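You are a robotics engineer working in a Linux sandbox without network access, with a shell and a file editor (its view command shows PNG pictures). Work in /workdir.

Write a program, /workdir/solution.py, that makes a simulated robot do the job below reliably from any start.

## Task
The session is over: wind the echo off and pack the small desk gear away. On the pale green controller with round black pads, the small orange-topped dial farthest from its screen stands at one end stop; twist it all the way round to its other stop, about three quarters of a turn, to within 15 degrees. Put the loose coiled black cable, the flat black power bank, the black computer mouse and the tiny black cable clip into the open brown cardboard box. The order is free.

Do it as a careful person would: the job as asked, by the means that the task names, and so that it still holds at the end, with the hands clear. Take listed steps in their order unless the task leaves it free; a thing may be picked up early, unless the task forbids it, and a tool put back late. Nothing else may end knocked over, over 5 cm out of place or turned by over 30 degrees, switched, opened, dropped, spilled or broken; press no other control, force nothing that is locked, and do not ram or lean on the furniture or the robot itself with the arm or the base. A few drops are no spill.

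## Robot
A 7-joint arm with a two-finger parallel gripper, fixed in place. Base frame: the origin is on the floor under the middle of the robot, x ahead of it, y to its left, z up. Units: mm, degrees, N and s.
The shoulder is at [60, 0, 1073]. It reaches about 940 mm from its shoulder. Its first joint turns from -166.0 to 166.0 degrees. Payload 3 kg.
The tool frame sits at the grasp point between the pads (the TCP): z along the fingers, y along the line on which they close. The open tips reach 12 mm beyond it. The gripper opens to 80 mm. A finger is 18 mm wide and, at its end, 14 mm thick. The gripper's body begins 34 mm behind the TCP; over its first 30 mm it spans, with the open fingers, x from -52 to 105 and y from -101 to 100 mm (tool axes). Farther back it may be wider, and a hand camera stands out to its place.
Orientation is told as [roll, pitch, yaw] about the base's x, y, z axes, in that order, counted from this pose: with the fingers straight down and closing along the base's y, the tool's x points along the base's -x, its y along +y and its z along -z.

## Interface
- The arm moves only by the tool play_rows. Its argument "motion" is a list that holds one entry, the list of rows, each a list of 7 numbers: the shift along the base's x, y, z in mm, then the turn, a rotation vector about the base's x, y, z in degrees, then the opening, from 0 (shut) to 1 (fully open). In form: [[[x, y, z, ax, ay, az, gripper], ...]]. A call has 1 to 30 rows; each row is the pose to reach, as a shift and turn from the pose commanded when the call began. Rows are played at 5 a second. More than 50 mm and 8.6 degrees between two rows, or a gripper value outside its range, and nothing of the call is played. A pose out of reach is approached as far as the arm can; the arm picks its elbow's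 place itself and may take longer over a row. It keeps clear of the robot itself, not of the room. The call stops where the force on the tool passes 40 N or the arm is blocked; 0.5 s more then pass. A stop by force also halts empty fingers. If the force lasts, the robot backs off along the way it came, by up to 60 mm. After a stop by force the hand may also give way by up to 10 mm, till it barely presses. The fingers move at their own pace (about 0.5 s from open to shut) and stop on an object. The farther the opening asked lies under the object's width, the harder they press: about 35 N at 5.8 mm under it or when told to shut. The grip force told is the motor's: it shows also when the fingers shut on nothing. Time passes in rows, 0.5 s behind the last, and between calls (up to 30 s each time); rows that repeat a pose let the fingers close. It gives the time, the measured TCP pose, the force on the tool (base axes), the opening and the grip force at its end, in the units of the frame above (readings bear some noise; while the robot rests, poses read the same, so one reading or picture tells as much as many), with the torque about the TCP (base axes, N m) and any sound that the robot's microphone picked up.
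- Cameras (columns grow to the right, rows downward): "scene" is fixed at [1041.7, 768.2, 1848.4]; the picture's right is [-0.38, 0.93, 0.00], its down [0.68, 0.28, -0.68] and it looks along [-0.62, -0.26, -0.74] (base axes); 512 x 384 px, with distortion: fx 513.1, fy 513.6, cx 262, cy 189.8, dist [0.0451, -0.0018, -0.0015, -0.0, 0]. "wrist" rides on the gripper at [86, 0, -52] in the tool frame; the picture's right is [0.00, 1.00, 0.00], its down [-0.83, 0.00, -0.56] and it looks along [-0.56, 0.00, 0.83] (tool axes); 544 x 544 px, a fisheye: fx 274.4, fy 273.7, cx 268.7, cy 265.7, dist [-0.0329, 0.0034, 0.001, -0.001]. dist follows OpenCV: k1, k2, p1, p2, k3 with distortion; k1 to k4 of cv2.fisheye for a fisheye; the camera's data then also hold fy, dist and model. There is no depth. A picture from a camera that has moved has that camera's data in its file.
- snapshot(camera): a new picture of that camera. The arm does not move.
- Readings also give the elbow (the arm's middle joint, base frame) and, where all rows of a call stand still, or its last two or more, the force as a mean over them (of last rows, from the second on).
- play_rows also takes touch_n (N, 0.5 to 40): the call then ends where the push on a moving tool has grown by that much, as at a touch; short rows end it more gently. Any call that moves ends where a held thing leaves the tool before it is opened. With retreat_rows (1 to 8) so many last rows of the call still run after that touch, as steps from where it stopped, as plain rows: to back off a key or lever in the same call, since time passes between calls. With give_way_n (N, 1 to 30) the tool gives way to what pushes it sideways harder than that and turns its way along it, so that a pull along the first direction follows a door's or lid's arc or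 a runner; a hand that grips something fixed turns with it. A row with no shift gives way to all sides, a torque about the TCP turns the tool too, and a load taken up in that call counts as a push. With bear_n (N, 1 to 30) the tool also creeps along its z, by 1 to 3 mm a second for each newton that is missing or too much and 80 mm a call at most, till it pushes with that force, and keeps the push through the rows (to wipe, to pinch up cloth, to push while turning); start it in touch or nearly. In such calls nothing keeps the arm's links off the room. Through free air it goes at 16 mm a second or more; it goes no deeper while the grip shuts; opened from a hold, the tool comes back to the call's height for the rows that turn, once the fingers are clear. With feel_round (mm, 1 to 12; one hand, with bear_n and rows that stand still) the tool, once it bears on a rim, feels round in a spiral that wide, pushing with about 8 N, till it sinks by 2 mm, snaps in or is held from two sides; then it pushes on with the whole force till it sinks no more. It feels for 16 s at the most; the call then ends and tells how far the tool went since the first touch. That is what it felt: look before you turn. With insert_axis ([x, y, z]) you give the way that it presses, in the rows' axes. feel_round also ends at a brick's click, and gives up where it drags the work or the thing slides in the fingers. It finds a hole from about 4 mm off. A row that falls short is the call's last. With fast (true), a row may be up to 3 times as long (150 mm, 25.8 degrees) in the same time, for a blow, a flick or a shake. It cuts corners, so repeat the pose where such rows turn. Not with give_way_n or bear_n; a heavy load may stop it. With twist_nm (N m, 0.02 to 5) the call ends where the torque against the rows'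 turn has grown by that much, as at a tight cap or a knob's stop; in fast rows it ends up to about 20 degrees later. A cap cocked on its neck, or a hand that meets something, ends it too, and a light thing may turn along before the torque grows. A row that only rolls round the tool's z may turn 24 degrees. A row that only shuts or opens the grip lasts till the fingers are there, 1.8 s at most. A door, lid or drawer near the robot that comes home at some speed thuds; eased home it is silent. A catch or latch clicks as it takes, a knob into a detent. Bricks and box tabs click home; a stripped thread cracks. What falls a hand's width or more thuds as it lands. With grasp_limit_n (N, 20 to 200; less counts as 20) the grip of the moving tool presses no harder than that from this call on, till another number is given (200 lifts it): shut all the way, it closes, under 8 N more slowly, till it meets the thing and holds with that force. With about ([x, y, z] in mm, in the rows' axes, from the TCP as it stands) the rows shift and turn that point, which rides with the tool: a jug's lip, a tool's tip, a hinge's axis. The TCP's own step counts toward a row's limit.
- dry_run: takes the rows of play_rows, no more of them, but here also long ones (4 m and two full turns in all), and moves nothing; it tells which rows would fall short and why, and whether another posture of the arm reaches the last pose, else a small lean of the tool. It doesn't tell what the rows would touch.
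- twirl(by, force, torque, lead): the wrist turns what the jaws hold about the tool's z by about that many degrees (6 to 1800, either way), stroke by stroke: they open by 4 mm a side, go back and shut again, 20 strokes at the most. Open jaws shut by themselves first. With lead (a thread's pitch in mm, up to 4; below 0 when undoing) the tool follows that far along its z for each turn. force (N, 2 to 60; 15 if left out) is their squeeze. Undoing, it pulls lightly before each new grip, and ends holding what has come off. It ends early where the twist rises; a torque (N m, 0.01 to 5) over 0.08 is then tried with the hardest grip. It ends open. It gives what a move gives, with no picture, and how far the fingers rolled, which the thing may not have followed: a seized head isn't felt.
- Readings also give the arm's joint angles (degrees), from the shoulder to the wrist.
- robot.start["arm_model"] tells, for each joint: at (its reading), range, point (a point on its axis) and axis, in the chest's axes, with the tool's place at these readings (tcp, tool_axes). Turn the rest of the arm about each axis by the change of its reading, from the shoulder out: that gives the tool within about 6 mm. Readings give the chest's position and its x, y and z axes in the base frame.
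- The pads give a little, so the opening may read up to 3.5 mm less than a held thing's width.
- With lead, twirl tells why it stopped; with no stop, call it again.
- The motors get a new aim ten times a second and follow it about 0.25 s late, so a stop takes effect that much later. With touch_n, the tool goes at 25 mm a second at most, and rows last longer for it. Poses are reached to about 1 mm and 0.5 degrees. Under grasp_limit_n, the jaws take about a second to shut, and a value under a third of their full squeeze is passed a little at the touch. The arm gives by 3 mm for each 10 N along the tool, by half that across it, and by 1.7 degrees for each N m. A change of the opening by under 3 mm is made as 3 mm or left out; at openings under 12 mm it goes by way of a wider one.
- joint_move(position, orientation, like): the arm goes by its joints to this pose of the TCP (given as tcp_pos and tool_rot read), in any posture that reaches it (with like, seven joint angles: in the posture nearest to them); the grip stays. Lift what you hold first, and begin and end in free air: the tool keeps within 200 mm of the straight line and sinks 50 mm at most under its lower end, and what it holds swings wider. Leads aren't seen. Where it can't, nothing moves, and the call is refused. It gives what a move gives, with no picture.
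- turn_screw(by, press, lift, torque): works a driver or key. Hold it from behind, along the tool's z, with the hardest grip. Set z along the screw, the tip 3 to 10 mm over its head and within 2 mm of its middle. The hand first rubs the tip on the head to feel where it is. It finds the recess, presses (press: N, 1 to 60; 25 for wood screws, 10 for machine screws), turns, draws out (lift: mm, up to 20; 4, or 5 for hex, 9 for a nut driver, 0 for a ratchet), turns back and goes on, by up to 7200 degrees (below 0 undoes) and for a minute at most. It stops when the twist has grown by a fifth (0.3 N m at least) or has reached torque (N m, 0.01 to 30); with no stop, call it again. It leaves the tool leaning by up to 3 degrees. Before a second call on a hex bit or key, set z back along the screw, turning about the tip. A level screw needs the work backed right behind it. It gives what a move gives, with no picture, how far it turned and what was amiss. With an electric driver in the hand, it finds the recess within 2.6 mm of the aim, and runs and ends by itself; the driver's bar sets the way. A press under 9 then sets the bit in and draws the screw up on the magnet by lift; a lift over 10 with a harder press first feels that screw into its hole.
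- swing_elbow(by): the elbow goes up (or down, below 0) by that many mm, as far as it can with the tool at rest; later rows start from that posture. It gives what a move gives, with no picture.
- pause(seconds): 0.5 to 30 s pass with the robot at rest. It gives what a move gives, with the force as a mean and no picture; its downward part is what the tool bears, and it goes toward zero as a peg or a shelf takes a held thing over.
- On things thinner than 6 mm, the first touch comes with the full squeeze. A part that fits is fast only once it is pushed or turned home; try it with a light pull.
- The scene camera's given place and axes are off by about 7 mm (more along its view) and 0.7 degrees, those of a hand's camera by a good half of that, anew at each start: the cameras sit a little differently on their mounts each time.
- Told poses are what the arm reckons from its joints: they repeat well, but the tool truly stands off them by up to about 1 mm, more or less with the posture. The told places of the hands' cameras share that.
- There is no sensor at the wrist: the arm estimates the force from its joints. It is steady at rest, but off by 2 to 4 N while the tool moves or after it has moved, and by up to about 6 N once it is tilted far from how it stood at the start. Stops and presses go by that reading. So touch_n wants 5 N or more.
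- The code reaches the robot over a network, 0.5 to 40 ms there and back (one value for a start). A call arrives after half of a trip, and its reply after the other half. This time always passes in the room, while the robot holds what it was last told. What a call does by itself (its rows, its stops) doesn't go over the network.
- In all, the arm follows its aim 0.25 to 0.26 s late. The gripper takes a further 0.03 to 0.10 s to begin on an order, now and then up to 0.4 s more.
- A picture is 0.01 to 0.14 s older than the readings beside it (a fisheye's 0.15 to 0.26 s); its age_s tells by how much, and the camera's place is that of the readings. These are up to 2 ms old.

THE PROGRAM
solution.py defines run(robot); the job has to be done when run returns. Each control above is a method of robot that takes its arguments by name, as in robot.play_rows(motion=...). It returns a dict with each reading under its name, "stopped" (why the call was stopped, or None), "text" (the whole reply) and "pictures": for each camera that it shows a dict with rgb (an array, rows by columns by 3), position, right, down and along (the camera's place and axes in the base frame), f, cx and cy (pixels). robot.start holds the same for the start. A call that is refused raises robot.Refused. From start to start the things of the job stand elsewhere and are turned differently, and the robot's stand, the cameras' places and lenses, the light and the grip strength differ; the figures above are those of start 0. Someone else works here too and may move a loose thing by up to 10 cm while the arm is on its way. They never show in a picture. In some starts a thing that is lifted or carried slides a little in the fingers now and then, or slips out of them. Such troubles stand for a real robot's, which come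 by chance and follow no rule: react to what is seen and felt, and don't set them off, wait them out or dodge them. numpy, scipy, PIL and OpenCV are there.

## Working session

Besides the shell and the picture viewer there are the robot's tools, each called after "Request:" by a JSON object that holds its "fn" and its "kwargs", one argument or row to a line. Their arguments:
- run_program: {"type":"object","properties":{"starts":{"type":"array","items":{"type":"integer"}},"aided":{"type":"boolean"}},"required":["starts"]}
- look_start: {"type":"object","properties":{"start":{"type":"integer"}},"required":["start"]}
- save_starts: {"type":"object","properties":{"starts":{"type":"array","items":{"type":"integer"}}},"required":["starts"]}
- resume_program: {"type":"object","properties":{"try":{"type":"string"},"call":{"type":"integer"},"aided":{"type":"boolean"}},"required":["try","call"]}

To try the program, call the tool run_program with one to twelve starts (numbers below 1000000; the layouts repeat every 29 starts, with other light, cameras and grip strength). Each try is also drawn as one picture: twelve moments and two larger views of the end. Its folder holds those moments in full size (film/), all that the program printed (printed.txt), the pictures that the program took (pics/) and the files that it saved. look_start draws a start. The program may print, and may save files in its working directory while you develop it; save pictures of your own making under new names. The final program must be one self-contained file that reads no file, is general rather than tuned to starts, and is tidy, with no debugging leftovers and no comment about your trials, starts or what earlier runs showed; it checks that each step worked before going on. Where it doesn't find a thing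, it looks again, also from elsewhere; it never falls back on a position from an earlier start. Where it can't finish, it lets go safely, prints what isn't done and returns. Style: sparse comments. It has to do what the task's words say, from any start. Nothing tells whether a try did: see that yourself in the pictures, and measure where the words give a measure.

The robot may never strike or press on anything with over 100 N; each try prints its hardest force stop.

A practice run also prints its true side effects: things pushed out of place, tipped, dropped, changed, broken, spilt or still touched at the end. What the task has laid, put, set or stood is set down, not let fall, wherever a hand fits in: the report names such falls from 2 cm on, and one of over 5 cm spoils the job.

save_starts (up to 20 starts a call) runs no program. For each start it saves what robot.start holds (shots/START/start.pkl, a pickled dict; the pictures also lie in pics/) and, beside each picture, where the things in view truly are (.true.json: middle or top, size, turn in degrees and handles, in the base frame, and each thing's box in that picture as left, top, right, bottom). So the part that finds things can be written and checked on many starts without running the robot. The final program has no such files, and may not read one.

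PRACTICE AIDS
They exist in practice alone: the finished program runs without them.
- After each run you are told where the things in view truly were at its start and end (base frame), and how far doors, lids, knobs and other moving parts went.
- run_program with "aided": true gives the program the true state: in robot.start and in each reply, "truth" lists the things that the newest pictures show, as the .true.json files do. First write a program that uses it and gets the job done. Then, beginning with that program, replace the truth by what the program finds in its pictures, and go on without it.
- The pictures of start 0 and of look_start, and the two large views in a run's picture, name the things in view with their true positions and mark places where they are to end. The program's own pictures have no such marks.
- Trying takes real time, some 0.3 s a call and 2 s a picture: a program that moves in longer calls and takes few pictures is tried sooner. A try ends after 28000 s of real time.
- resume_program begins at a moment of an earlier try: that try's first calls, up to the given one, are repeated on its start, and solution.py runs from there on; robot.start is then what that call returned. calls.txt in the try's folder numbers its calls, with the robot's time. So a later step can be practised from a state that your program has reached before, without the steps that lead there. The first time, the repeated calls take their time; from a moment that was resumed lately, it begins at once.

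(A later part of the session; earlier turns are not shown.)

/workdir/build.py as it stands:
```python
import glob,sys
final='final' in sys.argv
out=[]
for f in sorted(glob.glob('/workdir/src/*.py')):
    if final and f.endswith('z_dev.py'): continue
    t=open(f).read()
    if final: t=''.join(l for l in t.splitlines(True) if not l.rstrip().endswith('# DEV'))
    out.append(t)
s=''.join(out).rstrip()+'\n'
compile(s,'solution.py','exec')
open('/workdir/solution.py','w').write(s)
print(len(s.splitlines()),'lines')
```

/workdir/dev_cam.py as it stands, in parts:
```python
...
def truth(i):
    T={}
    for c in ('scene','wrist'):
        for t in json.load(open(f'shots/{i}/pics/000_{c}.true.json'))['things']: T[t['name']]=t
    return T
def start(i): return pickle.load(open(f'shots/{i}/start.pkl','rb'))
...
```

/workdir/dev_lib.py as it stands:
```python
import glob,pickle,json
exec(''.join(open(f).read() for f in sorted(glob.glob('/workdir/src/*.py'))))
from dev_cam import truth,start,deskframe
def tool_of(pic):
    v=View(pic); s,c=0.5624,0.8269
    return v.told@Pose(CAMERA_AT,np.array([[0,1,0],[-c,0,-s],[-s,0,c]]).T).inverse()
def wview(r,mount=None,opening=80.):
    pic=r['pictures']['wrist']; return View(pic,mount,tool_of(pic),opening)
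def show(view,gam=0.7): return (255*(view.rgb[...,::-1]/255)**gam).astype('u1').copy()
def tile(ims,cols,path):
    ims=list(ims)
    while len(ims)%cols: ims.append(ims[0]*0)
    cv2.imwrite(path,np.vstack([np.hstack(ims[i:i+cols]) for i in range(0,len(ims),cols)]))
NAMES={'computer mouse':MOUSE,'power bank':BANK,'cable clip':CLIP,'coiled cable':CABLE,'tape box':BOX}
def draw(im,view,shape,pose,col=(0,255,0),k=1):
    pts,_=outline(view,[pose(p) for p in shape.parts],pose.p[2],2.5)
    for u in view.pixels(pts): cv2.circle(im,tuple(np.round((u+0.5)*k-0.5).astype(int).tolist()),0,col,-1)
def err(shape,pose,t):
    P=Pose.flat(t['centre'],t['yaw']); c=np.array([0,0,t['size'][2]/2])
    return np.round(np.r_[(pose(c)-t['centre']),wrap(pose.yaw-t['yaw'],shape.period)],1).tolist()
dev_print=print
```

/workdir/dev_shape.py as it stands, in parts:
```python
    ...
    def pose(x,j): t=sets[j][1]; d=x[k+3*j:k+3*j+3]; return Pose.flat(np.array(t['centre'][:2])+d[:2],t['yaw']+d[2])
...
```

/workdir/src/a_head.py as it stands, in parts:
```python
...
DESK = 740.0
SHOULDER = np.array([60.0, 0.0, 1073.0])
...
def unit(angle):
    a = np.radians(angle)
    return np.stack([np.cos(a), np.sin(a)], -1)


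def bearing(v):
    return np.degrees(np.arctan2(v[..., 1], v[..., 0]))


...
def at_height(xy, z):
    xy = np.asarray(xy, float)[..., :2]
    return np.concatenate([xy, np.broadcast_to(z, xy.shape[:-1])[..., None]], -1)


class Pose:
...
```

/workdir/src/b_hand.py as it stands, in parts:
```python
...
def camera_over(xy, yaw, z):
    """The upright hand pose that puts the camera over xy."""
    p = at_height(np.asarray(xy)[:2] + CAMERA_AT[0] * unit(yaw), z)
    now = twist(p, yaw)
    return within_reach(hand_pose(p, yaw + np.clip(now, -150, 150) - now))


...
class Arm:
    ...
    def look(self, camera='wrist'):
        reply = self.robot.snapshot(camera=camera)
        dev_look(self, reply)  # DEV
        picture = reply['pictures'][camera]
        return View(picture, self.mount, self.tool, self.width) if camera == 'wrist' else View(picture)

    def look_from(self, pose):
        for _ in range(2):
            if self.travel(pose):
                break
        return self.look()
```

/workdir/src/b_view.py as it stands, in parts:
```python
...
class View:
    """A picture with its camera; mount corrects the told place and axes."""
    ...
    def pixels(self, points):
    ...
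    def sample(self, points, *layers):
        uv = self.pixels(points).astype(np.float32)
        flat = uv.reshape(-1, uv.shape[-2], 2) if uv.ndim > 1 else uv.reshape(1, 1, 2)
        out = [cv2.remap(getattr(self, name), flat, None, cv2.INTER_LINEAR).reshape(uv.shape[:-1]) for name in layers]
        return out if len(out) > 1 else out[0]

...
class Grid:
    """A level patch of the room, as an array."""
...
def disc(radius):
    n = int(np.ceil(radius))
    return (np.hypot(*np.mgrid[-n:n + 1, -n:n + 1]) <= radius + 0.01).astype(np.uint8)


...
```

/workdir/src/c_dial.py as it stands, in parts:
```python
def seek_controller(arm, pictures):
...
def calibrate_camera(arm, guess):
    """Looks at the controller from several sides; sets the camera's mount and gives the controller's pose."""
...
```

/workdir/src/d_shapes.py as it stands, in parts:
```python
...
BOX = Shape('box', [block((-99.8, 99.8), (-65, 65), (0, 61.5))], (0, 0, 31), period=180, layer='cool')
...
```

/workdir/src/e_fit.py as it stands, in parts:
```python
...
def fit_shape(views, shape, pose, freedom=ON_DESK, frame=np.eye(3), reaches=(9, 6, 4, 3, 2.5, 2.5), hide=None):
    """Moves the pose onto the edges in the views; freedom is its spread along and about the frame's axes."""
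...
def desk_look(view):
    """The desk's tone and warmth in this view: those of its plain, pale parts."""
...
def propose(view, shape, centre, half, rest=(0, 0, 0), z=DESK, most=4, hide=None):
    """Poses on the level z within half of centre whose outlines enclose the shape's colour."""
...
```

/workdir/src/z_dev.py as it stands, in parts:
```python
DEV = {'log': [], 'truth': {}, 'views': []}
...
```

```bash
cd /workdir && cat runs/006_start0/dev.txt | cut -c1-220; grep -E "dial|cal" runs/006_start3/dev.txt; ls runs/006_start0
```

```text
  mv 3.6 [418.5, 386.1, 980.0] [418.9, 385.6, 980.2] [-0.1, -0.2, 47.1] w 79.9 0.0 F [-1.2, 0.4, 2.3] j7 0.5   
  look 1 w 79.9
  mv 6.9 [414.1, 370.2, 902.5] [414.5, 369.9, 902.3] [0.0, 0.0, -33.0] w 79.9 0.1 F [-0.4, -0.2, 1.4] j7 80.2   
  look 2 w 79.9
  mv 9.9 [468.9, 435.2, 931.2] [468.9, 434.7, 930.6] [-0.2, 21.8, 36.9] w 79.9 0.0 F [0.5, -0.8, 1.0] j7 11.2   
  look 3 w 79.9
  mv 12.7 [393.1, 400.6, 892.5] [393.2, 400.5, 892.8] [-0.1, -0.2, 102.0] w 79.9 0.1 F [-0.9, -0.4, 1.0] j7 -46.1   
  look 4 w 79.9
  mv 15.5 [377.8, 385.6, 952.5] [377.7, 385.1, 952.3] [0.0, 0.0, 167.1] w 79.9 0.1 F [-1.7, 0.2, 1.4] j7 -115.6   
  look 5 w 79.9
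  mv 18.3 [363.2, 337.2, 892.6] [363.6, 336.9, 892.8] [-0.1, 15.0, -127.9] w 79.9 0.0 F [-0.4, 0.9, 0.5] j7 -188.7   
  look 6 w 79.9
cal [-1.49, -1.49, 0.05, 0.03, -0.01, -0.01, 407.97, 374.0, -55.15, -0.18] [15, 15, 15, 15, 15] 0.14 [0.07 0.13 0.08]
  mv 23.7 [559.8, 360.6, 862.5] [560.1, 359.9, 861.9] [-0.9, -2.7, 74.2] w 79.9 0.1 F [-2.1, -0.3, 1.6] j7 -41.8   
  mv 25.6 [609.0, 366.4, 855.0] [609.2, 366.3, 854.9] [-0.1, 0.1, 34.7] w 79.9 0.1 F [0.1, -0.3, 0.6] j7 -7.4   
  look 7 w 79.9
dial [550.1 326.4 776. ] 316.0 0.43 [550.7 325.8 776. ]
  mv 28.0 [550.1, 326.4, 800.7] [550.4, 326.1, 800.9] [0.1, -0.2, 78.5] w 24.5 0.0 F [-0.1, 0.4, -1.5] j7 -47.5   
  mv 29.8 [550.1, 326.4, 778.7] [550.2, 326.6, 779.0] [0.2, -0.2, 78.5] w 24.5 0.0 F [-1.8, -0.2, 2.0] j7 -47.5 {'touch_n': 7}  
  mv 32.1 [550.1, 326.4, 778.7] [550.3, 326.6, 779.0] [0.2, -0.2, 78.5] w 16.2 18.1 F [-1.3, -0.4, 1.8] j7 -47.6 {'grasp_limit_n': 20}  
  mv 36.0 [550.1, 326.4, 778.7] [549.7, 326.1, 778.8] [0.1, -0.1, 171.2] w 16.2 17.9 F [-4.8, -1.7, 3.2] j7 -125.6 {'twist_nm': 0.5}  
  mv 37.2 [550.1, 326.4, 778.7] [550.6, 326.4, 778.8] [0.1, -0.1, 171.2] w 25.3 0.1 F [-2.0, -0.5, 1.3] j7 -125.6 {'grasp_limit_n': 200}  
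  mv 40.3 [550.1, 326.4, 778.7] [550.7, 326.5, 779.3] [0.1, -0.1, 78.3] w 25.3 0.1 F [-0.6, -0.4, 0.9] j7 -47.3   
  mv 42.6 [550.1, 326.4, 778.7] [550.5, 326.5, 779.3] [0.1, -0.1, 78.3] w 16.5 17.9 F [-1.0, 0.5, 1.2] j7 -47.3 {'grasp_limit_n': 20}  
  mv 46.6 [550.1, 326.4, 778.7] [549.8, 326.1, 779.2] [0.0, -0.2, 171.3] w 16.4 16.9 F [-4.5, -0.4, 2.4] j7 -125.6 {'twist_nm': 0.5}  
  mv 47.9 [550.1, 326.4, 778.7] [550.6, 326.2, 778.9] [0.1, -0.2, 171.3] w 25.3 0.0 F [-1.3, 0.0, 1.5] j7 -125.7 {'grasp_limit_n': 200}  
  mv 51.0 [550.1, 326.4, 778.7] [550.5, 326.4, 778.9] [0.1, 0.0, 78.5] w 25.3 0.0 F [-1.4, -0.9, 1.2] j7 -48.2   
  mv 53.4 [550.1, 326.4, 778.7] [550.5, 326.3, 778.9] [0.1, 0.0, 78.4] w 16.7 17.4 F [-1.5, -1.3, 1.4] j7 -48.1 {'grasp_limit_n': 20}  
  mv 57.8 [550.1, 326.4, 778.7] [549.8, 325.9, 778.9] [0.1, 0.1, 170.8] w 16.2 19.8 F [-2.8, -1.0, 1.3] j7 -125.8 {'twist_nm': 0.5}  
  mv 59.1 [550.1, 326.4, 778.7] [549.8, 325.8, 778.9] [0.1, 0.1, 171.3] w 25.3 0.1 F [-0.5, 0.0, 1.7] j7 -126.2 {'grasp_limit_n': 200}  
  mv 60.5 [550.1, 326.4, 845.0] [549.9, 326.2, 845.1] [0.0, 0.1, 171.3] w 25.3 0.1 F [-1.5, -1.5, 1.5] j7 -128.3   
  mv 65.0 [609.0, 366.4, 855.0] [608.8, 366.4, 855.2] [0.1, -0.1, 34.7] w 79.8 0.1 F [-1.9, -1.2, 0.9] j7 -4.8   
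  look 8 w 79.8
dial [550.5 326.  776. ] 224.0 0.43 [550.7 325.8 776. ]
cal [-0.34, -0.39, -0.69, -0.33, -0.01, 0.16, 552.72, -74.5, -100.48, -0.33] [15, 15, 15, 15, 15] 0.22 [0.25 0.26 0.24]
dial [ 619.6 -210.1  776. ] 316.0 0.48 [ 618.8 -209.9  776. ]
dial [ 619.7 -209.7  776. ] 226.0 0.5 [ 618.8 -209.9  776. ]
calls.txt
dev.txt
film
film.png
pics
printed.txt
solution.py
view001.pkl
view002.pkl
view003.pkl
view004.pkl
view005.pkl
view006.pkl
view007.pkl
view008.pkl
```

```bash
cd /workdir && nproc && cat > dev_t3.py <<'E'
from dev_lib import *
import time
from multiprocessing import Pool
def one(i):
    T=truth(i); s=start(i); out=f'{i:2d}'
    b=np.array(T['tape box']['centre']); az=bearing(b-SHOULDER)
    out+=f' box r{np.linalg.norm((b-SHOULDER)[:2]):.0f} a{az:.0f} |'
    for n in list(NAMES)[:4]:
        if n in T:
            c=np.array(T[n]['centre'])-SHOULDER; out+=f' {np.linalg.norm(c[:2]):.0f}/{bearing(c)-az:.0f}'
    for v in (wview(s),View(s['pictures']['scene'])):
        t=time.time()
        fs=[fit_shape([v],BOX,p,reaches=(9,6,4,3)) for p in propose(v,BOX,(350,250),550,most=6)]
        fs.sort(key=lambda f:-f.score*min(1,f.seen/0.7))
        out+=' | '+' '.join(f"{'*' if np.linalg.norm((f.pose.p-b)[:2])<30 else ''}{f.score*min(1,f.seen/0.7):.2f}" for f in fs[:3])+f' {time.time()-t:.1f}s'
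    return out
cv2.setNumThreads(1)
with Pool(4) as p: print('\n'.join(p.map(one,range(29))))
E
OMP_NUM_THREADS=1 python dev_t3.py
```

```text
2
 0 box r560 a83 | 732/13 743/-5 847/-2 667/-12 | *0.88 0.45 0.35 7.0s | 0.41 0.33 0.32 6.5s
 1 box r504 a74 | 616/14 671/-3 799/1 630/-11 | 0.64 0.43 0.36 5.3s | *0.89 0.45 0.36 6.3s
 2 box r461 a77 | 617/12 665/-4 628/-13 558/-10 | *0.81 0.39 0.38 6.7s | *0.73 0.42 0.40 6.4s
 3 box r518 a37 | 645/15 676/-3 791/-4 627/-17 | *0.57 0.37 0.34 6.4s | *0.58 0.44 0.36 6.7s
 4 box r520 a35 | 707/16 684/-2 874/2 634/-12 | *0.65 0.49 0.40 4.8s | *0.61 0.41 0.33 6.0s
 5 box r573 a76 | 711/11 831/1 777/17 694/-11 | *0.81 0.36 0.32 6.1s | *0.66 0.55 0.53 7.3s
 6 box r573 a76 | 728/12 762/-3 873/15 694/-11 | 0.51 0.48 0.37 5.2s | *0.87 0.58 0.55 6.9s
 7 box r539 a70 | 633/19 709/5 771/4 646/-10 | *0.76 0.39 0.38 5.2s | *0.77 0.43 0.39 6.5s
 8 box r531 a78 | 675/17 685/-7 765/14 624/-13 | 0.42 0.25 5.5s | *0.95 0.43 0.38 5.7s
 9 box r531 a78 | 696/12 740/-3 725/-14 651/-11 | 0.44 0.27 5.4s | *0.65 0.51 0.47 7.7s
10 box r600 a80 | 798/12 772/-3 736/5 712/-11 | *0.71 0.43 0.35 6.1s | *0.72 0.33 0.31 6.6s
11 box r531 a78 | 712/13 704/-0 879/13 648/-12 | 0.54 0.45 0.33 6.0s | *0.56 0.37 0.34 6.9s
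12 box r504 a74 | 631/19 671/-4 804/1 602/-14 | *0.75 0.37 0.25 6.1s | *0.60 0.39 0.32 6.2s
13 box r461 a77 | 604/18 677/-2 814/5 568/-11 | 0.52 *0.52 0.46 6.3s | *0.85 0.55 0.43 7.2s
14 box r537 a28 | 622/18 742/-2 842/-0 655/-9 | *0.87 0.37 0.34 5.6s | *0.44 0.41 0.35 6.2s
15 box r573 a76 | 728/16 778/-3 812/-10 693/-8 | *0.83 0.39 0.39 7.7s | *0.69 0.42 0.41 7.5s
16 box r520 a35 | 682/16 722/-4 739/-11 614/-14 | *0.71 0.52 0.48 6.6s | *0.67 0.40 0.37 6.4s
17 box r531 a78 | 687/16 733/-4 752/2 631/-13 | *0.97 0.46 0.41 6.4s | *0.59 0.35 0.33 7.3s
18 box r504 a74 | 656/12 674/-0 745/-6 600/-11 | *0.64 0.42 0.32 5.9s | *0.74 0.50 0.44 6.6s
19 box r489 a82 | 653/12 663/-2 760/-4 592/-13 | *0.86 0.42 0.34 7.2s | *0.59 0.36 0.34 7.2s
20 box r573 a76 | 671/16 752/-2 799/4 694/-11 | 0.42 5.6s | *0.71 0.34 0.34 7.3s
21 box r520 a35 | 648/16 708/-6 740/4 634/-12 | *0.94 0.47 0.37 6.2s | *0.58 0.43 0.32 6.8s
22 box r531 a78 | 716/9 708/-6 696/16 648/-12 | 0.41 0.32 5.7s | 0.62 0.52 0.52 6.8s
23 box r549 a71 | 672/17 711/3 790/-8 667/-10 | *0.58 0.51 0.50 5.8s | *0.58 0.29 0.28 7.8s
24 box r531 a78 | 640/14 681/0 821/-1 648/-12 | *0.70 0.30 0.25 6.6s | 0.62 0.38 *0.34 4.7s
25 box r489 a82 | 705/12 682/-7 729/-1 601/-13 | *0.64 0.41 3.8s | *0.63 0.49 0.40 4.3s
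26 box r531 a78 | 694/16 715/-5 798/13 632/-11 | 0.31 0.31 0.29 5.2s | *0.58 0.51 0.43 4.4s
27 box r531 a78 | 671/13 747/-5 771/11 648/-12 | *0.92 0.45 0.32 3.7s | *0.68 0.41 0.38 4.0s
28 box r521 a86 | 667/10 672/-4 717/-12 623/-14 | 0.44 0.29 0.26 4.4s | *0.42 0.37 0.34 3.9s
```

```bash
cd /workdir && cat > src/y_run.py <<'E'
def run(robot):
    arm = Arm(robot)
    controller = calibrate_camera(arm, seek_controller(arm, robot.start['pictures']))
    azimuth = bearing(controller.p - SHOULDER) + 40
    arm.look_from(camera_over(SHOULDER[:2] + 540 * unit(azimuth), azimuth, DESK + 280))
    azimuth = bearing(np.array(DEV['truth']['tape box']['centre']) - SHOULDER)
    for side in (-1, 1):
        arm.look_from(camera_over(SHOULDER[:2] + 690 * unit(azimuth + 15 * side), azimuth - 75 * side, DESK + 250))
    arm.look('scene')
    import pickle
    pickle.dump((controller.p, controller.R), open('controller.pkl', 'wb'))


E
python build.py
```

```text
791 lines
```

Request:
{"fn": "run_program", "kwargs": {
  "starts": [4,6,11,13,22,28],
  "aided": true
}}

```text
start 4: the program ran to its end; ended at 31 s after 21 calls; force stops 0; side effects: none; picture: runs/007_start4/film.png
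truly, at the start (base frame, mm): pad controller echo dial middle [619.0, -159.0, 768.0], turned to 270.0 degrees (shut 0.0, open 270.0); coiled cable middle [645.0, 245.0, 747.0], turned 0.0 degrees; tape box middle [485.0, 300.0, 771.0], turned -90.0 degrees; power bank middle [633.0, 374.0, 753.0], turned 100.0 degrees; computer mouse middle [505.0, 549.0, 761.0], turned 146.0 degrees; cable clip middle [755.0, 530.0, 751.0], turned -69.0 degrees; pad controller pad two middle [505.0, 47.0, 762.0], slid to -0.0 (shut 0.0, open 2.0); pad controller pad seven middle [546.0, 14.0, 762.0], slid to -0.0 (shut 0.0, open 2.0); pad controller pad six middle [555.0, 64.0, 762.0], slid to -0.0 (shut 0.0, open 2.0); pad controller pad three middle [497.0, -2.0, 762.0], slid to -0.0 (shut 0.0, open 2.0); pad controller pad one middle [514.0, 96.0, 762.0], slid to -0.0 (shut 0.0, open 2.0); pad controller roll pad middle [455.0, 5.0, 762.0], slid to -0.0 (shut 0.0, open 2.0); pad controller play key middle [442.0, 61.0, 762.0], slid to -0.0 (shut 0.0, open 2.0); pad controller undo key middle [437.0, 36.0, 762.0], slid to -0.0 (shut 0.0, open 2.0); pad controller pad twelve middle [596.0, 31.0, 762.0], slid to -0.0 (shut 0.0, open 2.0); pad controller pad eight middle [538.0, -35.0, 762.0], slid to -0.0 (shut 0.0, open 2.0)
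truly, at the end (base frame, mm): pad controller echo dial middle [619.0, -159.0, 768.0], turned to 270.0 degrees (shut 0.0, open 270.0); coiled cable middle [645.0, 245.0, 747.0], turned 0.0 degrees; tape box middle [485.0, 300.0, 771.0], turned -90.0 degrees; power bank middle [633.0, 374.0, 753.0], turned 100.0 degrees; computer mouse middle [505.0, 549.0, 761.0], turned 146.0 degrees; cable clip middle [755.0, 530.0, 751.0], turned -69.0 degrees; computer mouse scroll wheel middle [492.0, 525.0, 767.0], turned to -0.0 degrees (shut 0.0, open 360.0); charging pad middle [662.0, 550.0, 745.0], turned -90.0 degrees; computer keyboard up key middle [537.0, 689.0, 748.0], slid to -0.0 (shut 0.0, open 2.0); computer keyboard right key middle [516.0, 685.0, 747.0], slid to -0.0 (shut 0.0, open 2.0); computer keyboard close bracket key middle [578.0, 697.0, 751.0], slid to -0.0 (shut 0.0, open 2.0); midi keyboard middle d key middle [826.0, 528.0, 794.0], turned to -0.0 degrees (shut 0.0, open 3.0); midi keyboard middle g key middle [831.0, 457.0, 794.0], turned to -0.0 degrees (shut 0.0, open 3.0); computer keyboard delete key middle [599.0, 701.0, 753.0], slid to -0.0 (shut 0.0, open 2.0); midi keyboard middle a key middle [831.0, 434.0, 794.0], turned to -0.0 degrees (shut 0.0, open 3.0); computer keyboard enter key middle [556.0, 704.0, 750.0], slid to -0.0 (shut 0.0, open 2.0)
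truly, parts that move: pad controller echo dial turns from 0 (shut) to 270 (open) degrees: 270 at the start, 270 to 270 on the way, 270 at the end; pad controller pad two slides from 0 (shut) to 2 (open) mm: -0 at the start, -0 to -0 on the way, -0 at the end; pad controller pad seven slides from 0 (shut) to 2 (open) mm: -0 at the start, -0 to -0 on the way, -0 at the end; pad controller pad six slides from 0 (shut) to 2 (open) mm: -0 at the start, -0 to -0 on the way, -0 at the end; pad controller pad three slides from 0 (shut) to 2 (open) mm: -0 at the start, -0 to -0 on the way, -0 at the end; pad controller pad one slides from 0 (shut) to 2 (open) mm: -0 at the start, -0 to -0 on the way, -0 at the end; pad controller roll pad slides from 0 (shut) to 2 (open) mm: -0 at the start, -0 to -0 on the way, -0 at the end; pad controller play key slides from 0 (shut) to 2 (open) mm: -0 at the start, -0 to -0 on the way, -0 at the end

start 6: the program ran to its end; ended at 32 s after 21 calls; force stops 0; side effects: none; picture: runs/007_start6/film.png
truly, at the start (base frame, mm): pad controller echo dial middle [621.0, 326.0, 768.0], turned to 270.0 degrees (shut 0.0, open 270.0); coiled cable middle [353.0, 629.0, 747.0], turned 45.0 degrees; tape box middle [202.0, 555.0, 771.0], turned -45.0 degrees; power bank middle [293.0, 725.0, 753.0], turned 121.0 degrees; computer mouse middle [89.0, 727.0, 761.0], turned -30.0 degrees; cable clip middle [45.0, 873.0, 751.0], turned -73.0 degrees; pad controller pad five middle [481.0, 268.0, 762.0], slid to -0.0 (shut 0.0, open 2.0); pad controller load key middle [444.0, 207.0, 762.0], slid to -0.0 (shut 0.0, open 2.0); pad controller track key middle [429.0, 228.0, 762.0], slid to -0.0 (shut 0.0, open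 2.0); pad controller pad ten middle [533.0, 274.0, 762.0], slid to -0.0 (shut 0.0, open 2.0); pad controller seq key middle [414.0, 249.0, 762.0], slid to -0.0 (shut 0.0, open 2.0); pad controller pad four middle [452.0, 309.0, 762.0], slid to -0.0 (shut 0.0, open 2.0); pad controller pad nine middle [504.0, 315.0, 762.0], slid to -0.0 (shut 0.0, open 2.0); pad controller mute key middle [400.0, 271.0, 762.0], slid to -0.0 (shut 0.0, open 2.0); pad controller pad fifteen middle [556.0, 321.0, 762.0], slid to -0.0 (shut 0.0, open 2.0); pad controller copy key middle [385.0, 292.0, 762.0], slid to -0.0 (shut 0.0, open 2.0)
truly, at the end (base frame, mm): coiled cable middle [353.0, 629.0, 747.0], turned 45.0 degrees; tape box middle [202.0, 555.0, 771.0], turned -45.0 degrees; power bank middle [293.0, 725.0, 753.0], turned 121.0 degrees; computer mouse middle [89.0, 727.0, 761.0], turned -30.0 degrees; cable clip middle [45.0, 873.0, 751.0], turned -73.0 degrees; computer mouse scroll wheel middle [101.0, 752.0, 767.0], turned to -0.0 degrees (shut 0.0, open 360.0); charging pad middle [150.0, 857.0, 745.0], turned -45.0 degrees; computer keyboard right key middle [-49.0, 849.0, 747.0], slid to -0.0 (shut 0.0, open 2.0); computer keyboard up key middle [-37.0, 867.0, 748.0], slid to -0.0 (shut 0.0, open 2.0); computer keyboard close bracket key middle [-13.0, 902.0, 751.0], slid to -0.0 (shut 0.0, open 2.0); midi keyboard middle a key middle [351.0, 894.0, 794.0], turned to -0.0 degrees (shut 0.0, open 3.0); midi keyboard middle g key middle [335.0, 911.0, 794.0], turned to -0.0 degrees (shut 0.0, open 3.0); computer keyboard enter key middle [-34.0, 890.0, 750.0], slid to -0.0 (shut 0.0, open 2.0); computer keyboard delete key middle [-1.0, 919.0, 753.0], slid to -0.0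 (shut 0.0, open 2.0); midi keyboard high d key middle [398.0, 841.0, 794.0], turned to -0.0 degrees (shut 0.0, open 3.0); midi keyboard middle d key middle [281.0, 957.0, 794.0], turned to -0.0 degrees (shut 0.0, open 3.0)
truly, parts that move: pad controller echo dial turns from 0 (shut) to 270 (open) degrees: 270 at the start, 270 to 270 on the way, 270 at the end; pad controller pad five slides from 0 (shut) to 2 (open) mm: -0 at the start, -0 to -0 on the way, -0 at the end; pad controller load key slides from 0 (shut) to 2 (open) mm: -0 at the start, -0 to -0 on the way, -0 at the end; pad controller track key slides from 0 (shut) to 2 (open) mm: -0 at the start, -0 to -0 on the way, -0 at the end; pad controller pad ten slides from 0 (shut) to 2 (open) mm: -0 at the start, -0 to -0 on the way, -0 at the end; pad controller seq key slides from 0 (shut) to 2 (open) mm: -0 at the start, -0 to -0 on the way, -0 at the end; pad controller pad four slides from 0 (shut) to 2 (open) mm: -0 at the start, -0 to -0 on the way, -0 at the end; pad controller pad nine slides from 0 (shut) to 2 (open) mm: -0 at the start, -0 to -0 on the way, -0 at the end

start 11: the program ran to its end; ended at 32 s after 21 calls; force stops 0; side effects: none; picture: runs/007_start11/film.png
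truly, at the start (base frame, mm): pad controller echo dial middle [586.0, 290.0, 768.0], turned to 270.0 degrees (shut 0.0, open 270.0); coiled cable middle [318.0, 594.0, 747.0], turned 45.0 degrees; tape box middle [166.0, 520.0, 771.0], turned -45.0 degrees; power bank middle [202.0, 690.0, 753.0], turned 162.0 degrees; computer mouse middle [45.0, 712.0, 761.0], turned -72.0 degrees; cable clip middle [35.0, 879.0, 751.0], turned -6.0 degrees; pad controller pad one middle [331.0, 396.0, 762.0], slid to -0.0 (shut 0.0, open 2.0); pad controller pad six middle [383.0, 402.0, 762.0], slid to -0.0 (shut 0.0, open 2.0); pad controller pad eleven middle [406.0, 449.0, 762.0], slid to -0.0 (shut 0.0, open 2.0); pad controller pad two middle [360.0, 355.0, 762.0], slid to -0.0 (shut 0.0, open 2.0); pad controller pad twelve middle [435.0, 408.0, 762.0], slid to -0.0 (shut 0.0, open 2.0); pad controller rec key middle [275.0, 363.0, 762.0], slid to -0.0 (shut 0.0, open 2.0); pad controller pad seven middle [412.0, 361.0, 762.0], slid to -0.0 (shut 0.0, open 2.0); pad controller stop key middle [290.0, 342.0, 762.0], slid to -0.0 (shut 0.0, open 2.0); pad controller play key middle [305.0, 321.0, 762.0], slid to -0.0 (shut 0.0, open 2.0); pad controller pad three middle [388.0, 314.0, 762.0], slid to -0.0 (shut 0.0, open 2.0)
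truly, at the end (base frame, mm): pad controller echo dial middle [586.0, 290.0, 768.0], turned to 270.0 degrees (shut 0.0, open 270.0); coiled cable middle [318.0, 594.0, 747.0], turned 45.0 degrees; tape box middle [166.0, 520.0, 771.0], turned -45.0 degrees; power bank middle [202.0, 690.0, 753.0], turned 162.0 degrees; computer mouse middle [45.0, 712.0, 761.0], turned -72.0 degrees; cable clip middle [35.0, 879.0, 751.0], turned -6.0 degrees; computer mouse scroll wheel middle [70.0, 723.0, 767.0], turned to -0.0 degrees (shut 0.0, open 360.0); charging pad middle [115.0, 822.0, 745.0], turned -45.0 degrees; computer keyboard up key middle [-72.0, 831.0, 748.0], slid to -0.0 (shut 0.0, open 2.0); computer keyboard right key middle [-84.0, 814.0, 747.0], slid to -0.0 (shut 0.0, open 2.0); midi keyboard middle g key middle [299.0, 875.0, 794.0], turned to -0.0 degrees (shut 0.0, open 3.0); midi keyboard middle a key middle [316.0, 859.0, 794.0], turned to -0.0 degrees (shut 0.0, open 3.0); computer keyboard close bracket key middle [-49.0, 867.0, 751.0], slid to -0.0 (shut 0.0, open 2.0); midi keyboard middle d key middle [246.0, 922.0, 794.0], turned to -0.0 degrees (shut 0.0, open 3.0); computer keyboard delete key middle [-37.0, 884.0, 753.0], slid to -0.0 (shut 0.0, open 2.0); midi keyboard middle f key middle [286.0, 898.0, 794.0], turned to -0.0 degrees (shut 0.0, open 3.0)
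truly, parts that move: pad controller echo dial turns from 0 (shut) to 270 (open) degrees: 270 at the start, 270 to 270 on the way, 270 at the end; pad controller pad one slides from 0 (shut) to 2 (open) mm: -0 at the start, -0 to -0 on the way, -0 at the end; pad controller pad six slides from 0 (shut) to 2 (open) mm: -0 at the start, -0 to -0 on the way, -0 at the end; pad controller pad eleven slides from 0 (shut) to 2 (open) mm: -0 at the start, -0 to -0 on the way, -0 at the end; pad controller pad two slides from 0 (shut) to 2 (open) mm: -0 at the start, -0 to -0 on the way, -0 at the end; pad controller pad twelve slides from 0 (shut) to 2 (open) mm: -0 at the start, -0 to -0 on the way, -0 at the end; pad controller rec key slides from 0 (shut) to 2 (open) mm: -0 at the start, -0 to -0 on the way, -0 at the end; pad controller pad seven slides from 0 (shut) to 2 (open) mm: -0 at the start, -0 to -0 on the way, -0 at the end

start 13: the program ran to its end; ended at 32 s after 21 calls; force stops 0; side effects: none; picture: runs/007_start13/film.png
truly, at the start (base frame, mm): pad controller echo dial middle [586.0, 220.0, 768.0], turned to 270.0 degrees (shut 0.0, open 270.0); coiled cable middle [297.0, 516.0, 747.0], turned 128.0 degrees; tape box middle [166.0, 449.0, 771.0], turned -45.0 degrees; power bank middle [244.0, 651.0, 753.0], turned -66.0 degrees; computer mouse middle [10.0, 602.0, 761.0], turned -76.0 degrees; cable clip middle [182.0, 805.0, 751.0], turned -32.0 degrees; pad controller pad one middle [331.0, 326.0, 762.0], slid to -0.0 (shut 0.0, open 2.0); pad controller pad six middle [383.0, 332.0, 762.0], slid to -0.0 (shut 0.0, open 2.0); pad controller pad two middle [359.0, 285.0, 762.0], slid to -0.0 (shut 0.0, open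 2.0); pad controller pad eleven middle [406.0, 379.0, 762.0], slid to -0.0 (shut 0.0, open 2.0); pad controller pad seven middle [411.0, 291.0, 762.0], slid to -0.0 (shut 0.0, open 2.0); pad controller pad twelve middle [435.0, 338.0, 762.0], slid to -0.0 (shut 0.0, open 2.0); pad controller rec key middle [275.0, 292.0, 762.0], slid to -0.0 (shut 0.0, open 2.0); pad controller stop key middle [290.0, 271.0, 762.0], slid to -0.0 (shut 0.0, open 2.0); pad controller pad three middle [388.0, 244.0, 762.0], slid to -0.0 (shut 0.0, open 2.0); pad controller play key middle [304.0, 250.0, 762.0], slid to -0.0 (shut 0.0, open 2.0)
truly, at the end (base frame, mm): pad controller echo dial middle [586.0, 220.0, 768.0], turned to 270.0 degrees (shut 0.0, open 270.0); coiled cable middle [297.0, 516.0, 747.0], turned 128.0 degrees; tape box middle [166.0, 449.0, 771.0], turned -45.0 degrees; power bank middle [244.0, 651.0, 753.0], turned -66.0 degrees; computer mouse middle [10.0, 602.0, 761.0], turned -76.0 degrees; cable clip middle [182.0, 805.0, 751.0], turned -32.0 degrees; charging pad middle [114.0, 751.0, 745.0], turned -45.0 degrees; computer mouse scroll wheel middle [36.0, 611.0, 767.0], turned to -0.0 degrees (shut 0.0, open 360.0); midi keyboard middle d key middle [246.0, 851.0, 794.0], turned to -0.0 degrees (shut 0.0, open 3.0); midi keyboard middle g key middle [299.0, 805.0, 794.0], turned to -0.0 degrees (shut 0.0, open 3.0); midi keyboard middle e key middle [272.0, 842.0, 794.0], turned to -0.0 degrees (shut 0.0, open 3.0); midi keyboard middle f key middle [286.0, 827.0, 794.0], turned to -0.0 degrees (shut 0.0, open 3.0); midi keyboard middle a key middle [316.0, 788.0, 794.0], turned to -0.0 degrees (shut 0.0, open 3.0); midi keyboard middle c key middle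 [236.0, 877.0, 794.0], turned to -0.0 degrees (shut 0.0, open 3.0); midi keyboard tenor b key middle [222.0, 891.0, 794.0], turned to -0.0 degrees (shut 0.0, open 3.0); midi keyboard tenor a key middle [199.0, 904.0, 794.0], turned to -0.0 degrees (shut 0.0, open 3.0)
truly, parts that move: pad controller echo dial turns from 0 (shut) to 270 (open) degrees: 270 at the start, 270 to 270 on the way, 270 at the end; pad controller pad one slides from 0 (shut) to 2 (open) mm: -0 at the start, -0 to -0 on the way, -0 at the end; pad controller pad six slides from 0 (shut) to 2 (open) mm: -0 at the start, -0 to -0 on the way, -0 at the end; pad controller pad two slides from 0 (shut) to 2 (open) mm: -0 at the start, -0 to -0 on the way, -0 at the end; pad controller pad eleven slides from 0 (shut) to 2 (open) mm: -0 at the start, -0 to -0 on the way, -0 at the end; pad controller pad seven slides from 0 (shut) to 2 (open) mm: -0 at the start, -0 to -0 on the way, -0 at the end; pad controller pad twelve slides from 0 (shut) to 2 (open) mm: -0 at the start, -0 to -0 on the way, -0 at the end; pad controller rec key slides from 0 (shut) to 2 (open) mm: -0 at the start, -0 to -0 on the way, -0 at the end

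start 22: the program ran to its end; ended at 32 s after 21 calls; force stops 0; side effects: none; picture: runs/007_start22/film.png
truly, at the start (base frame, mm): pad controller echo dial middle [586.0, 290.0, 768.0], turned to 270.0 degrees (shut 0.0, open 270.0); coiled cable middle [318.0, 594.0, 747.0], turned 45.0 degrees; tape box middle [166.0, 520.0, 771.0], turned -45.0 degrees; power bank middle [269.0, 676.0, 753.0], turned -28.0 degrees; computer mouse middle [94.0, 715.0, 761.0], turned -135.0 degrees; cable clip middle [0.0, 693.0, 751.0], turned 144.0 degrees; pad controller pad seven middle [412.0, 361.0, 762.0], slid to -0.0 (shut 0.0, open 2.0); pad controller pad three middle [388.0, 314.0, 762.0], slid to -0.0 (shut 0.0, open 2.0); pad controller pad two middle [360.0, 355.0, 762.0], slid to -0.0 (shut 0.0, open 2.0); pad controller pad eight middle [440.0, 320.0, 762.0], slid to -0.0 (shut 0.0, open 2.0); pad controller pad six middle [383.0, 402.0, 762.0], slid to -0.0 (shut 0.0, open 2.0); pad controller roll pad middle [354.0, 290.0, 762.0], slid to -0.0 (shut 0.0, open 2.0); pad controller pad thirteen middle [464.0, 367.0, 762.0], slid to -0.0 (shut 0.0, open 2.0); pad controller pad four middle [417.0, 273.0, 762.0], slid to -0.0 (shut 0.0, open 2.0); pad controller pad twelve middle [435.0, 408.0, 762.0], slid to -0.0 (shut 0.0, open 2.0); pad controller pad one middle [331.0, 396.0, 762.0], slid to -0.0 (shut 0.0, open 2.0)
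truly, at the end (base frame, mm): pad controller echo dial middle [586.0, 290.0, 768.0], turned to 270.0 degrees (shut 0.0, open 270.0); coiled cable middle [318.0, 594.0, 747.0], turned 45.0 degrees; tape box middle [166.0, 520.0, 771.0], turned -45.0 degrees; power bank middle [269.0, 676.0, 753.0], turned -28.0 degrees; computer mouse middle [94.0, 715.0, 761.0], turned -135.0 degrees; cable clip middle [0.0, 693.0, 751.0], turned 144.0 degrees; computer mouse scroll wheel middle [115.0, 698.0, 767.0], turned to -0.0 degrees (shut 0.0, open 360.0); charging pad middle [115.0, 822.0, 745.0], turned -45.0 degrees; computer keyboard up key middle [-72.0, 831.0, 748.0], slid to -0.0 (shut 0.0, open 2.0); computer keyboard right key middle [-84.0, 814.0, 747.0], slid to -0.0 (shut 0.0, open 2.0); midi keyboard middle g key middle [299.0, 875.0, 794.0], turned to -0.0 degrees (shut 0.0, open 3.0); computer keyboard close bracket key middle [-49.0, 867.0, 751.0], slid to -0.0 (shut 0.0, open 2.0); midi keyboard middle d key middle [246.0, 922.0, 794.0], turned to -0.0 degrees (shut 0.0, open 3.0); midi keyboard middle a key middle [316.0, 859.0, 794.0], turned to -0.0 degrees (shut 0.0, open 3.0); computer keyboard delete key middle [-37.0, 884.0, 753.0], slid to -0.0 (shut 0.0, open 2.0); midi keyboard middle f key middle [286.0, 898.0, 794.0], turned to -0.0 degrees (shut 0.0, open 3.0)
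truly, parts that move: pad controller echo dial turns from 0 (shut) to 270 (open) degrees: 270 at the start, 270 to 270 on the way, 270 at the end; pad controller pad seven slides from 0 (shut) to 2 (open) mm: -0 at the start, -0 to -0 on the way, -0 at the end; pad controller pad three slides from 0 (shut) to 2 (open) mm: -0 at the start, -0 to -0 on the way, -0 at the end; pad controller pad two slides from 0 (shut) to 2 (open) mm: -0 at the start, -0 to -0 on the way, -0 at the end; pad controller pad eight slides from 0 (shut) to 2 (open) mm: -0 at the start, -0 to -0 on the way, -0 at the end; pad controller pad six slides from 0 (shut) to 2 (open) mm: -0 at the start, -0 to -0 on the way, -0 at the end; pad controller roll pad slides from 0 (shut) to 2 (open) mm: -0 at the start, -0 to -0 on the way, -0 at the end; pad controller pad thirteen slides from 0 (shut) to 2 (open) mm: -0 at the start, -0 to -0 on the way, -0 at the end

start 28: the program ran to its end; ended at 32 s after 21 calls; force stops 0; side effects: none; picture: runs/007_start28/film.png
truly, at the start (base frame, mm): pad controller echo dial middle [515.0, 291.0, 768.0], turned to 270.0 degrees (shut 0.0, open 270.0); coiled cable middle [247.0, 594.0, 747.0], turned 45.0 degrees; tape box middle [95.0, 520.0, 771.0], turned -45.0 degrees; power bank middle [156.0, 665.0, 753.0], turned -45.0 degrees; computer mouse middle [-12.0, 663.0, 761.0], turned 21.0 degrees; cable clip middle [256.0, 690.0, 751.0], turned -161.0 degrees; pad controller pad nine middle [398.0, 279.0, 762.0], slid to -0.0 (shut 0.0, open 2.0); pad controller pad five middle [375.0, 233.0, 762.0], slid to -0.0 (shut 0.0, open 2.0); pad controller pad ten middle [427.0, 239.0, 762.0], slid to -0.0 (shut 0.0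, open 2.0); pad controller pad four middle [346.0, 274.0, 762.0], slid to -0.0 (shut 0.0, open 2.0); pad controller pad eight middle [369.0, 320.0, 762.0], slid to -0.0 (shut 0.0, open 2.0); pad controller pad fifteen middle [450.0, 285.0, 762.0], slid to -0.0 (shut 0.0, open 2.0); pad controller pad fourteen middle [421.0, 326.0, 762.0], slid to -0.0 (shut 0.0, open 2.0); pad controller pad three middle [317.0, 314.0, 762.0], slid to -0.0 (shut 0.0, open 2.0); pad controller filter dial middle [479.0, 341.0, 768.0], turned to 130.0 degrees (shut 0.0, open 270.0); pad controller pad thirteen middle [393.0, 367.0, 762.0], slid to -0.0 (shut 0.0, open 2.0)
truly, at the end (base frame, mm): pad controller echo dial middle [515.0, 291.0, 768.0], turned to 270.0 degrees (shut 0.0, open 270.0); coiled cable middle [247.0, 594.0, 747.0], turned 45.0 degrees; tape box middle [95.0, 520.0, 771.0], turned -45.0 degrees; power bank middle [156.0, 665.0, 753.0], turned -45.0 degrees; computer mouse middle [-12.0, 663.0, 761.0], turned 21.0 degrees; cable clip middle [256.0, 690.0, 751.0], turned -161.0 degrees; computer mouse scroll wheel middle [-24.0, 688.0, 767.0], turned to -0.0 degrees (shut 0.0, open 360.0); charging pad middle [44.0, 822.0, 745.0], turned -45.0 degrees; computer keyboard up key middle [-143.0, 831.0, 748.0], slid to -0.0 (shut 0.0, open 2.0); computer keyboard right key middle [-155.0, 814.0, 747.0], slid to -0.0 (shut 0.0, open 2.0); computer keyboard close bracket key middle [-120.0, 867.0, 751.0], slid to -0.0 (shut 0.0, open 2.0); computer keyboard delete key middle [-108.0, 884.0, 753.0], slid to -0.0 (shut 0.0, open 2.0); computer keyboard enter key middle [-140.0, 855.0, 750.0], slid to -0.0 (shut 0.0, open 2.0); computer keyboard slash key middle [-161.0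, 843.0, 748.0], slid to -0.0 (shut 0.0, open 2.0); computer keyboard down key middle [-173.0, 826.0, 747.0], slid to -0.0 (shut 0.0, open 2.0); computer keyboard open bracket key middle [-138.0, 879.0, 751.0], slid to -0.0 (shut 0.0, open 2.0)
truly, parts that move: pad controller echo dial turns from 0 (shut) to 270 (open) degrees: 270 at the start, 270 to 270 on the way, 270 at the end; pad controller pad nine slides from 0 (shut) to 2 (open) mm: -0 at the start, -0 to -0 on the way, -0 at the end; pad controller pad five slides from 0 (shut) to 2 (open) mm: -0 at the start, -0 to -0 on the way, -0 at the end; pad controller pad ten slides from 0 (shut) to 2 (open) mm: -0 at the start, -0 to -0 on the way, -0 at the end; pad controller pad four slides from 0 (shut) to 2 (open) mm: -0 at the start, -0 to -0 on the way, -0 at the end; pad controller pad eight slides from 0 (shut) to 2 (open) mm: -0 at the start, -0 to -0 on the way, -0 at the end; pad controller pad fifteen slides from 0 (shut) to 2 (open) mm: -0 at the start, -0 to -0 on the way, -0 at the end; pad controller pad fourteen slides from 0 (shut) to 2 (open) mm: -0 at the start, -0 to -0 on the way, -0 at the end
```

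```bash
cd /workdir && cat >> dev_lib.py <<'E'
def load(run,n):
    pics,mount,(p,R),w,T=pickle.load(open(f'{run}/view{n:03d}.pkl','rb'))
    v=View(pics['wrist'],mount,Pose(p,R),w) if 'wrist' in pics else View(pics['scene'])
    v.T=T; return v
E
python - <<'E'
from dev_lib import *
ims=[show(load(f'runs/007_start{s}',n)) for s in (11,22) for n in (7,8,9)]
tile(ims,3,'v/z.png')
E
```

```text
(no output)
```

View /workdir/v/z.png

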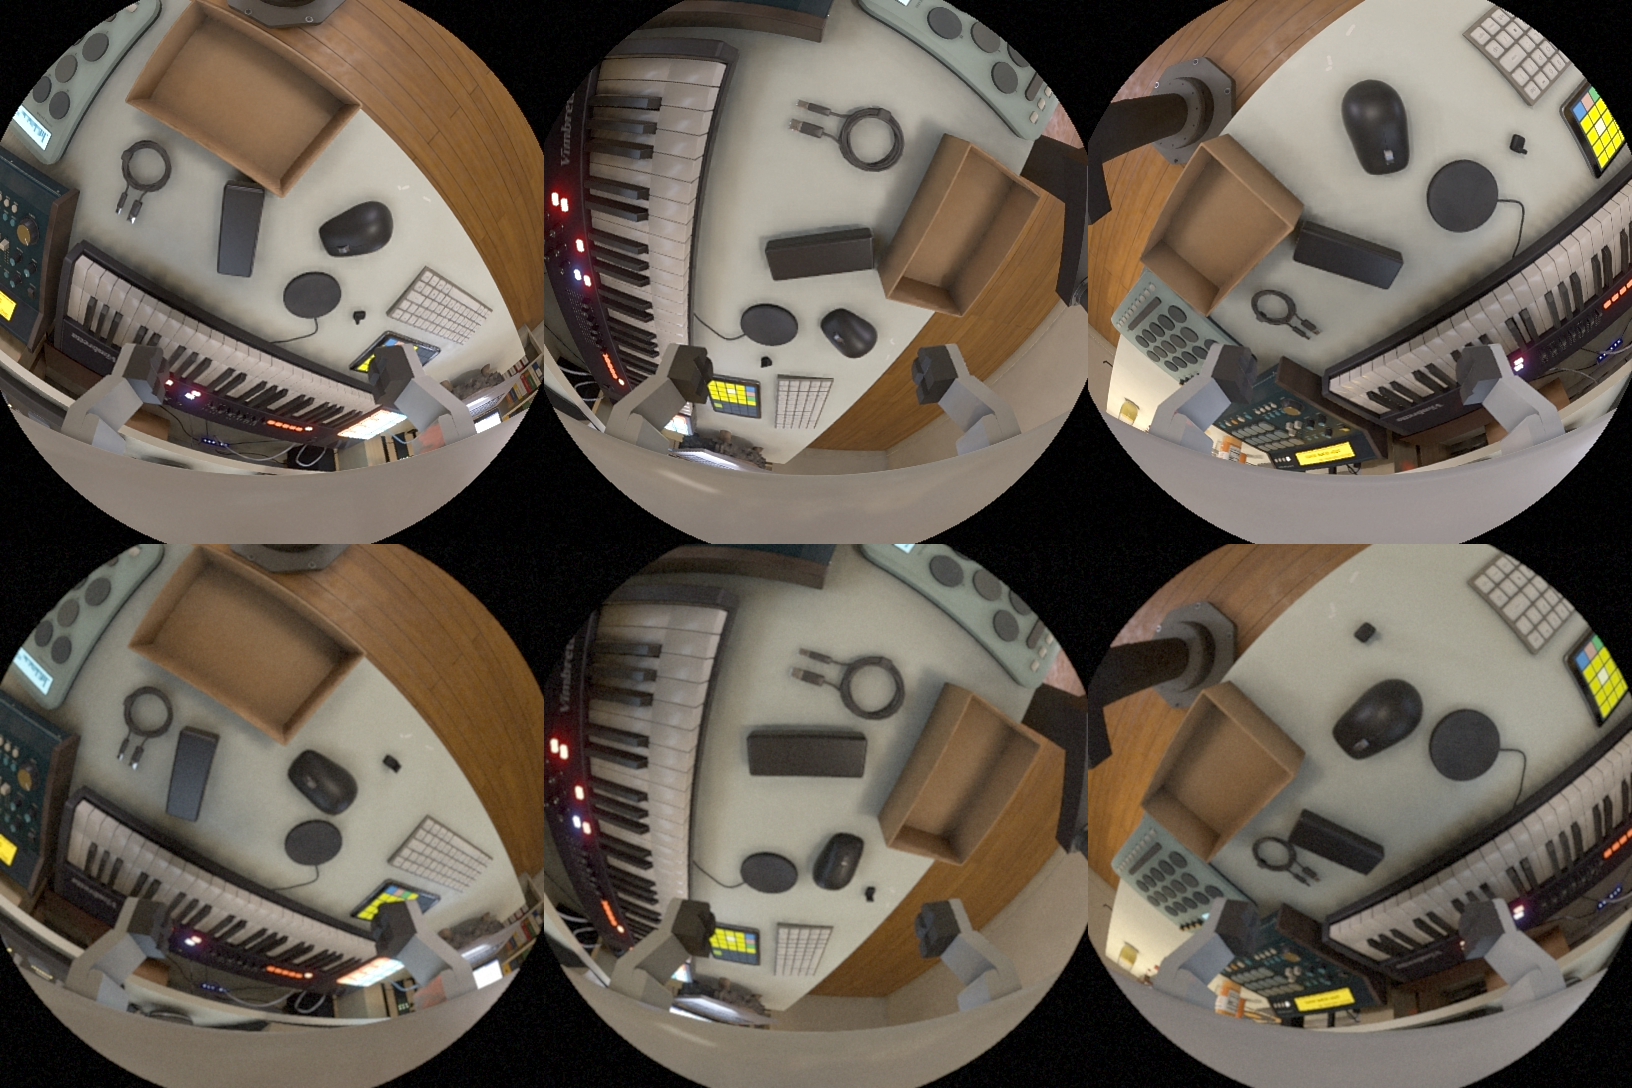

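```bash
cd /workdir && cat > dev_t4.py <<'E'
from dev_lib import *
def bare_desk(view, grid):
    tone, warm, rough, valid = view.sample(at_height(grid.xy, DESK), 'tone', 'warm', 'rough', 'valid')
    desk_tone, desk_warm = desk_look(view)
    pale = (tone > desk_tone - 0.9) & (abs(warm - desk_warm) < 0.27) & (rough < 0.055) & (valid > 0.99)
    count, labels, stats, _ = cv2.connectedComponentsWithStats(cv2.morphologyEx(pale.astype(np.uint8), cv2.MORPH_OPEN, disc(2)), connectivity=4)
    large = stats[:, cv2.CC_STAT_AREA] * grid.step ** 2 > 15000
    large[0] = False
    return large[labels]
ims=[]
for s in (4,13,22,28):
    V=[load(f'runs/007_start{s}',n) for n in (7,8,9)]
    b=np.array(V[0].T['tape box']['centre']); g=Grid(b[:2]+150*unit(bearing(b-SHOULDER)),400,2.0)
    B=[]
    for v in V:
        v.rough=ndimage.gaussian_gradient_magnitude(v.light,0.8)
        B.append(bare_desk(v,g))
    o=np.stack([cv2.remap(show(V[0]),V[0].pixels(at_height(g.xy,DESK)).astype('f4'),None,1)],0)[0]
    ims+= [o[::-1],(np.stack(B,-1)*255).astype('u1')[::-1]]
tile(ims,4,'v/z.png')
E
python dev_t4.py
```

```text
(no output)
```

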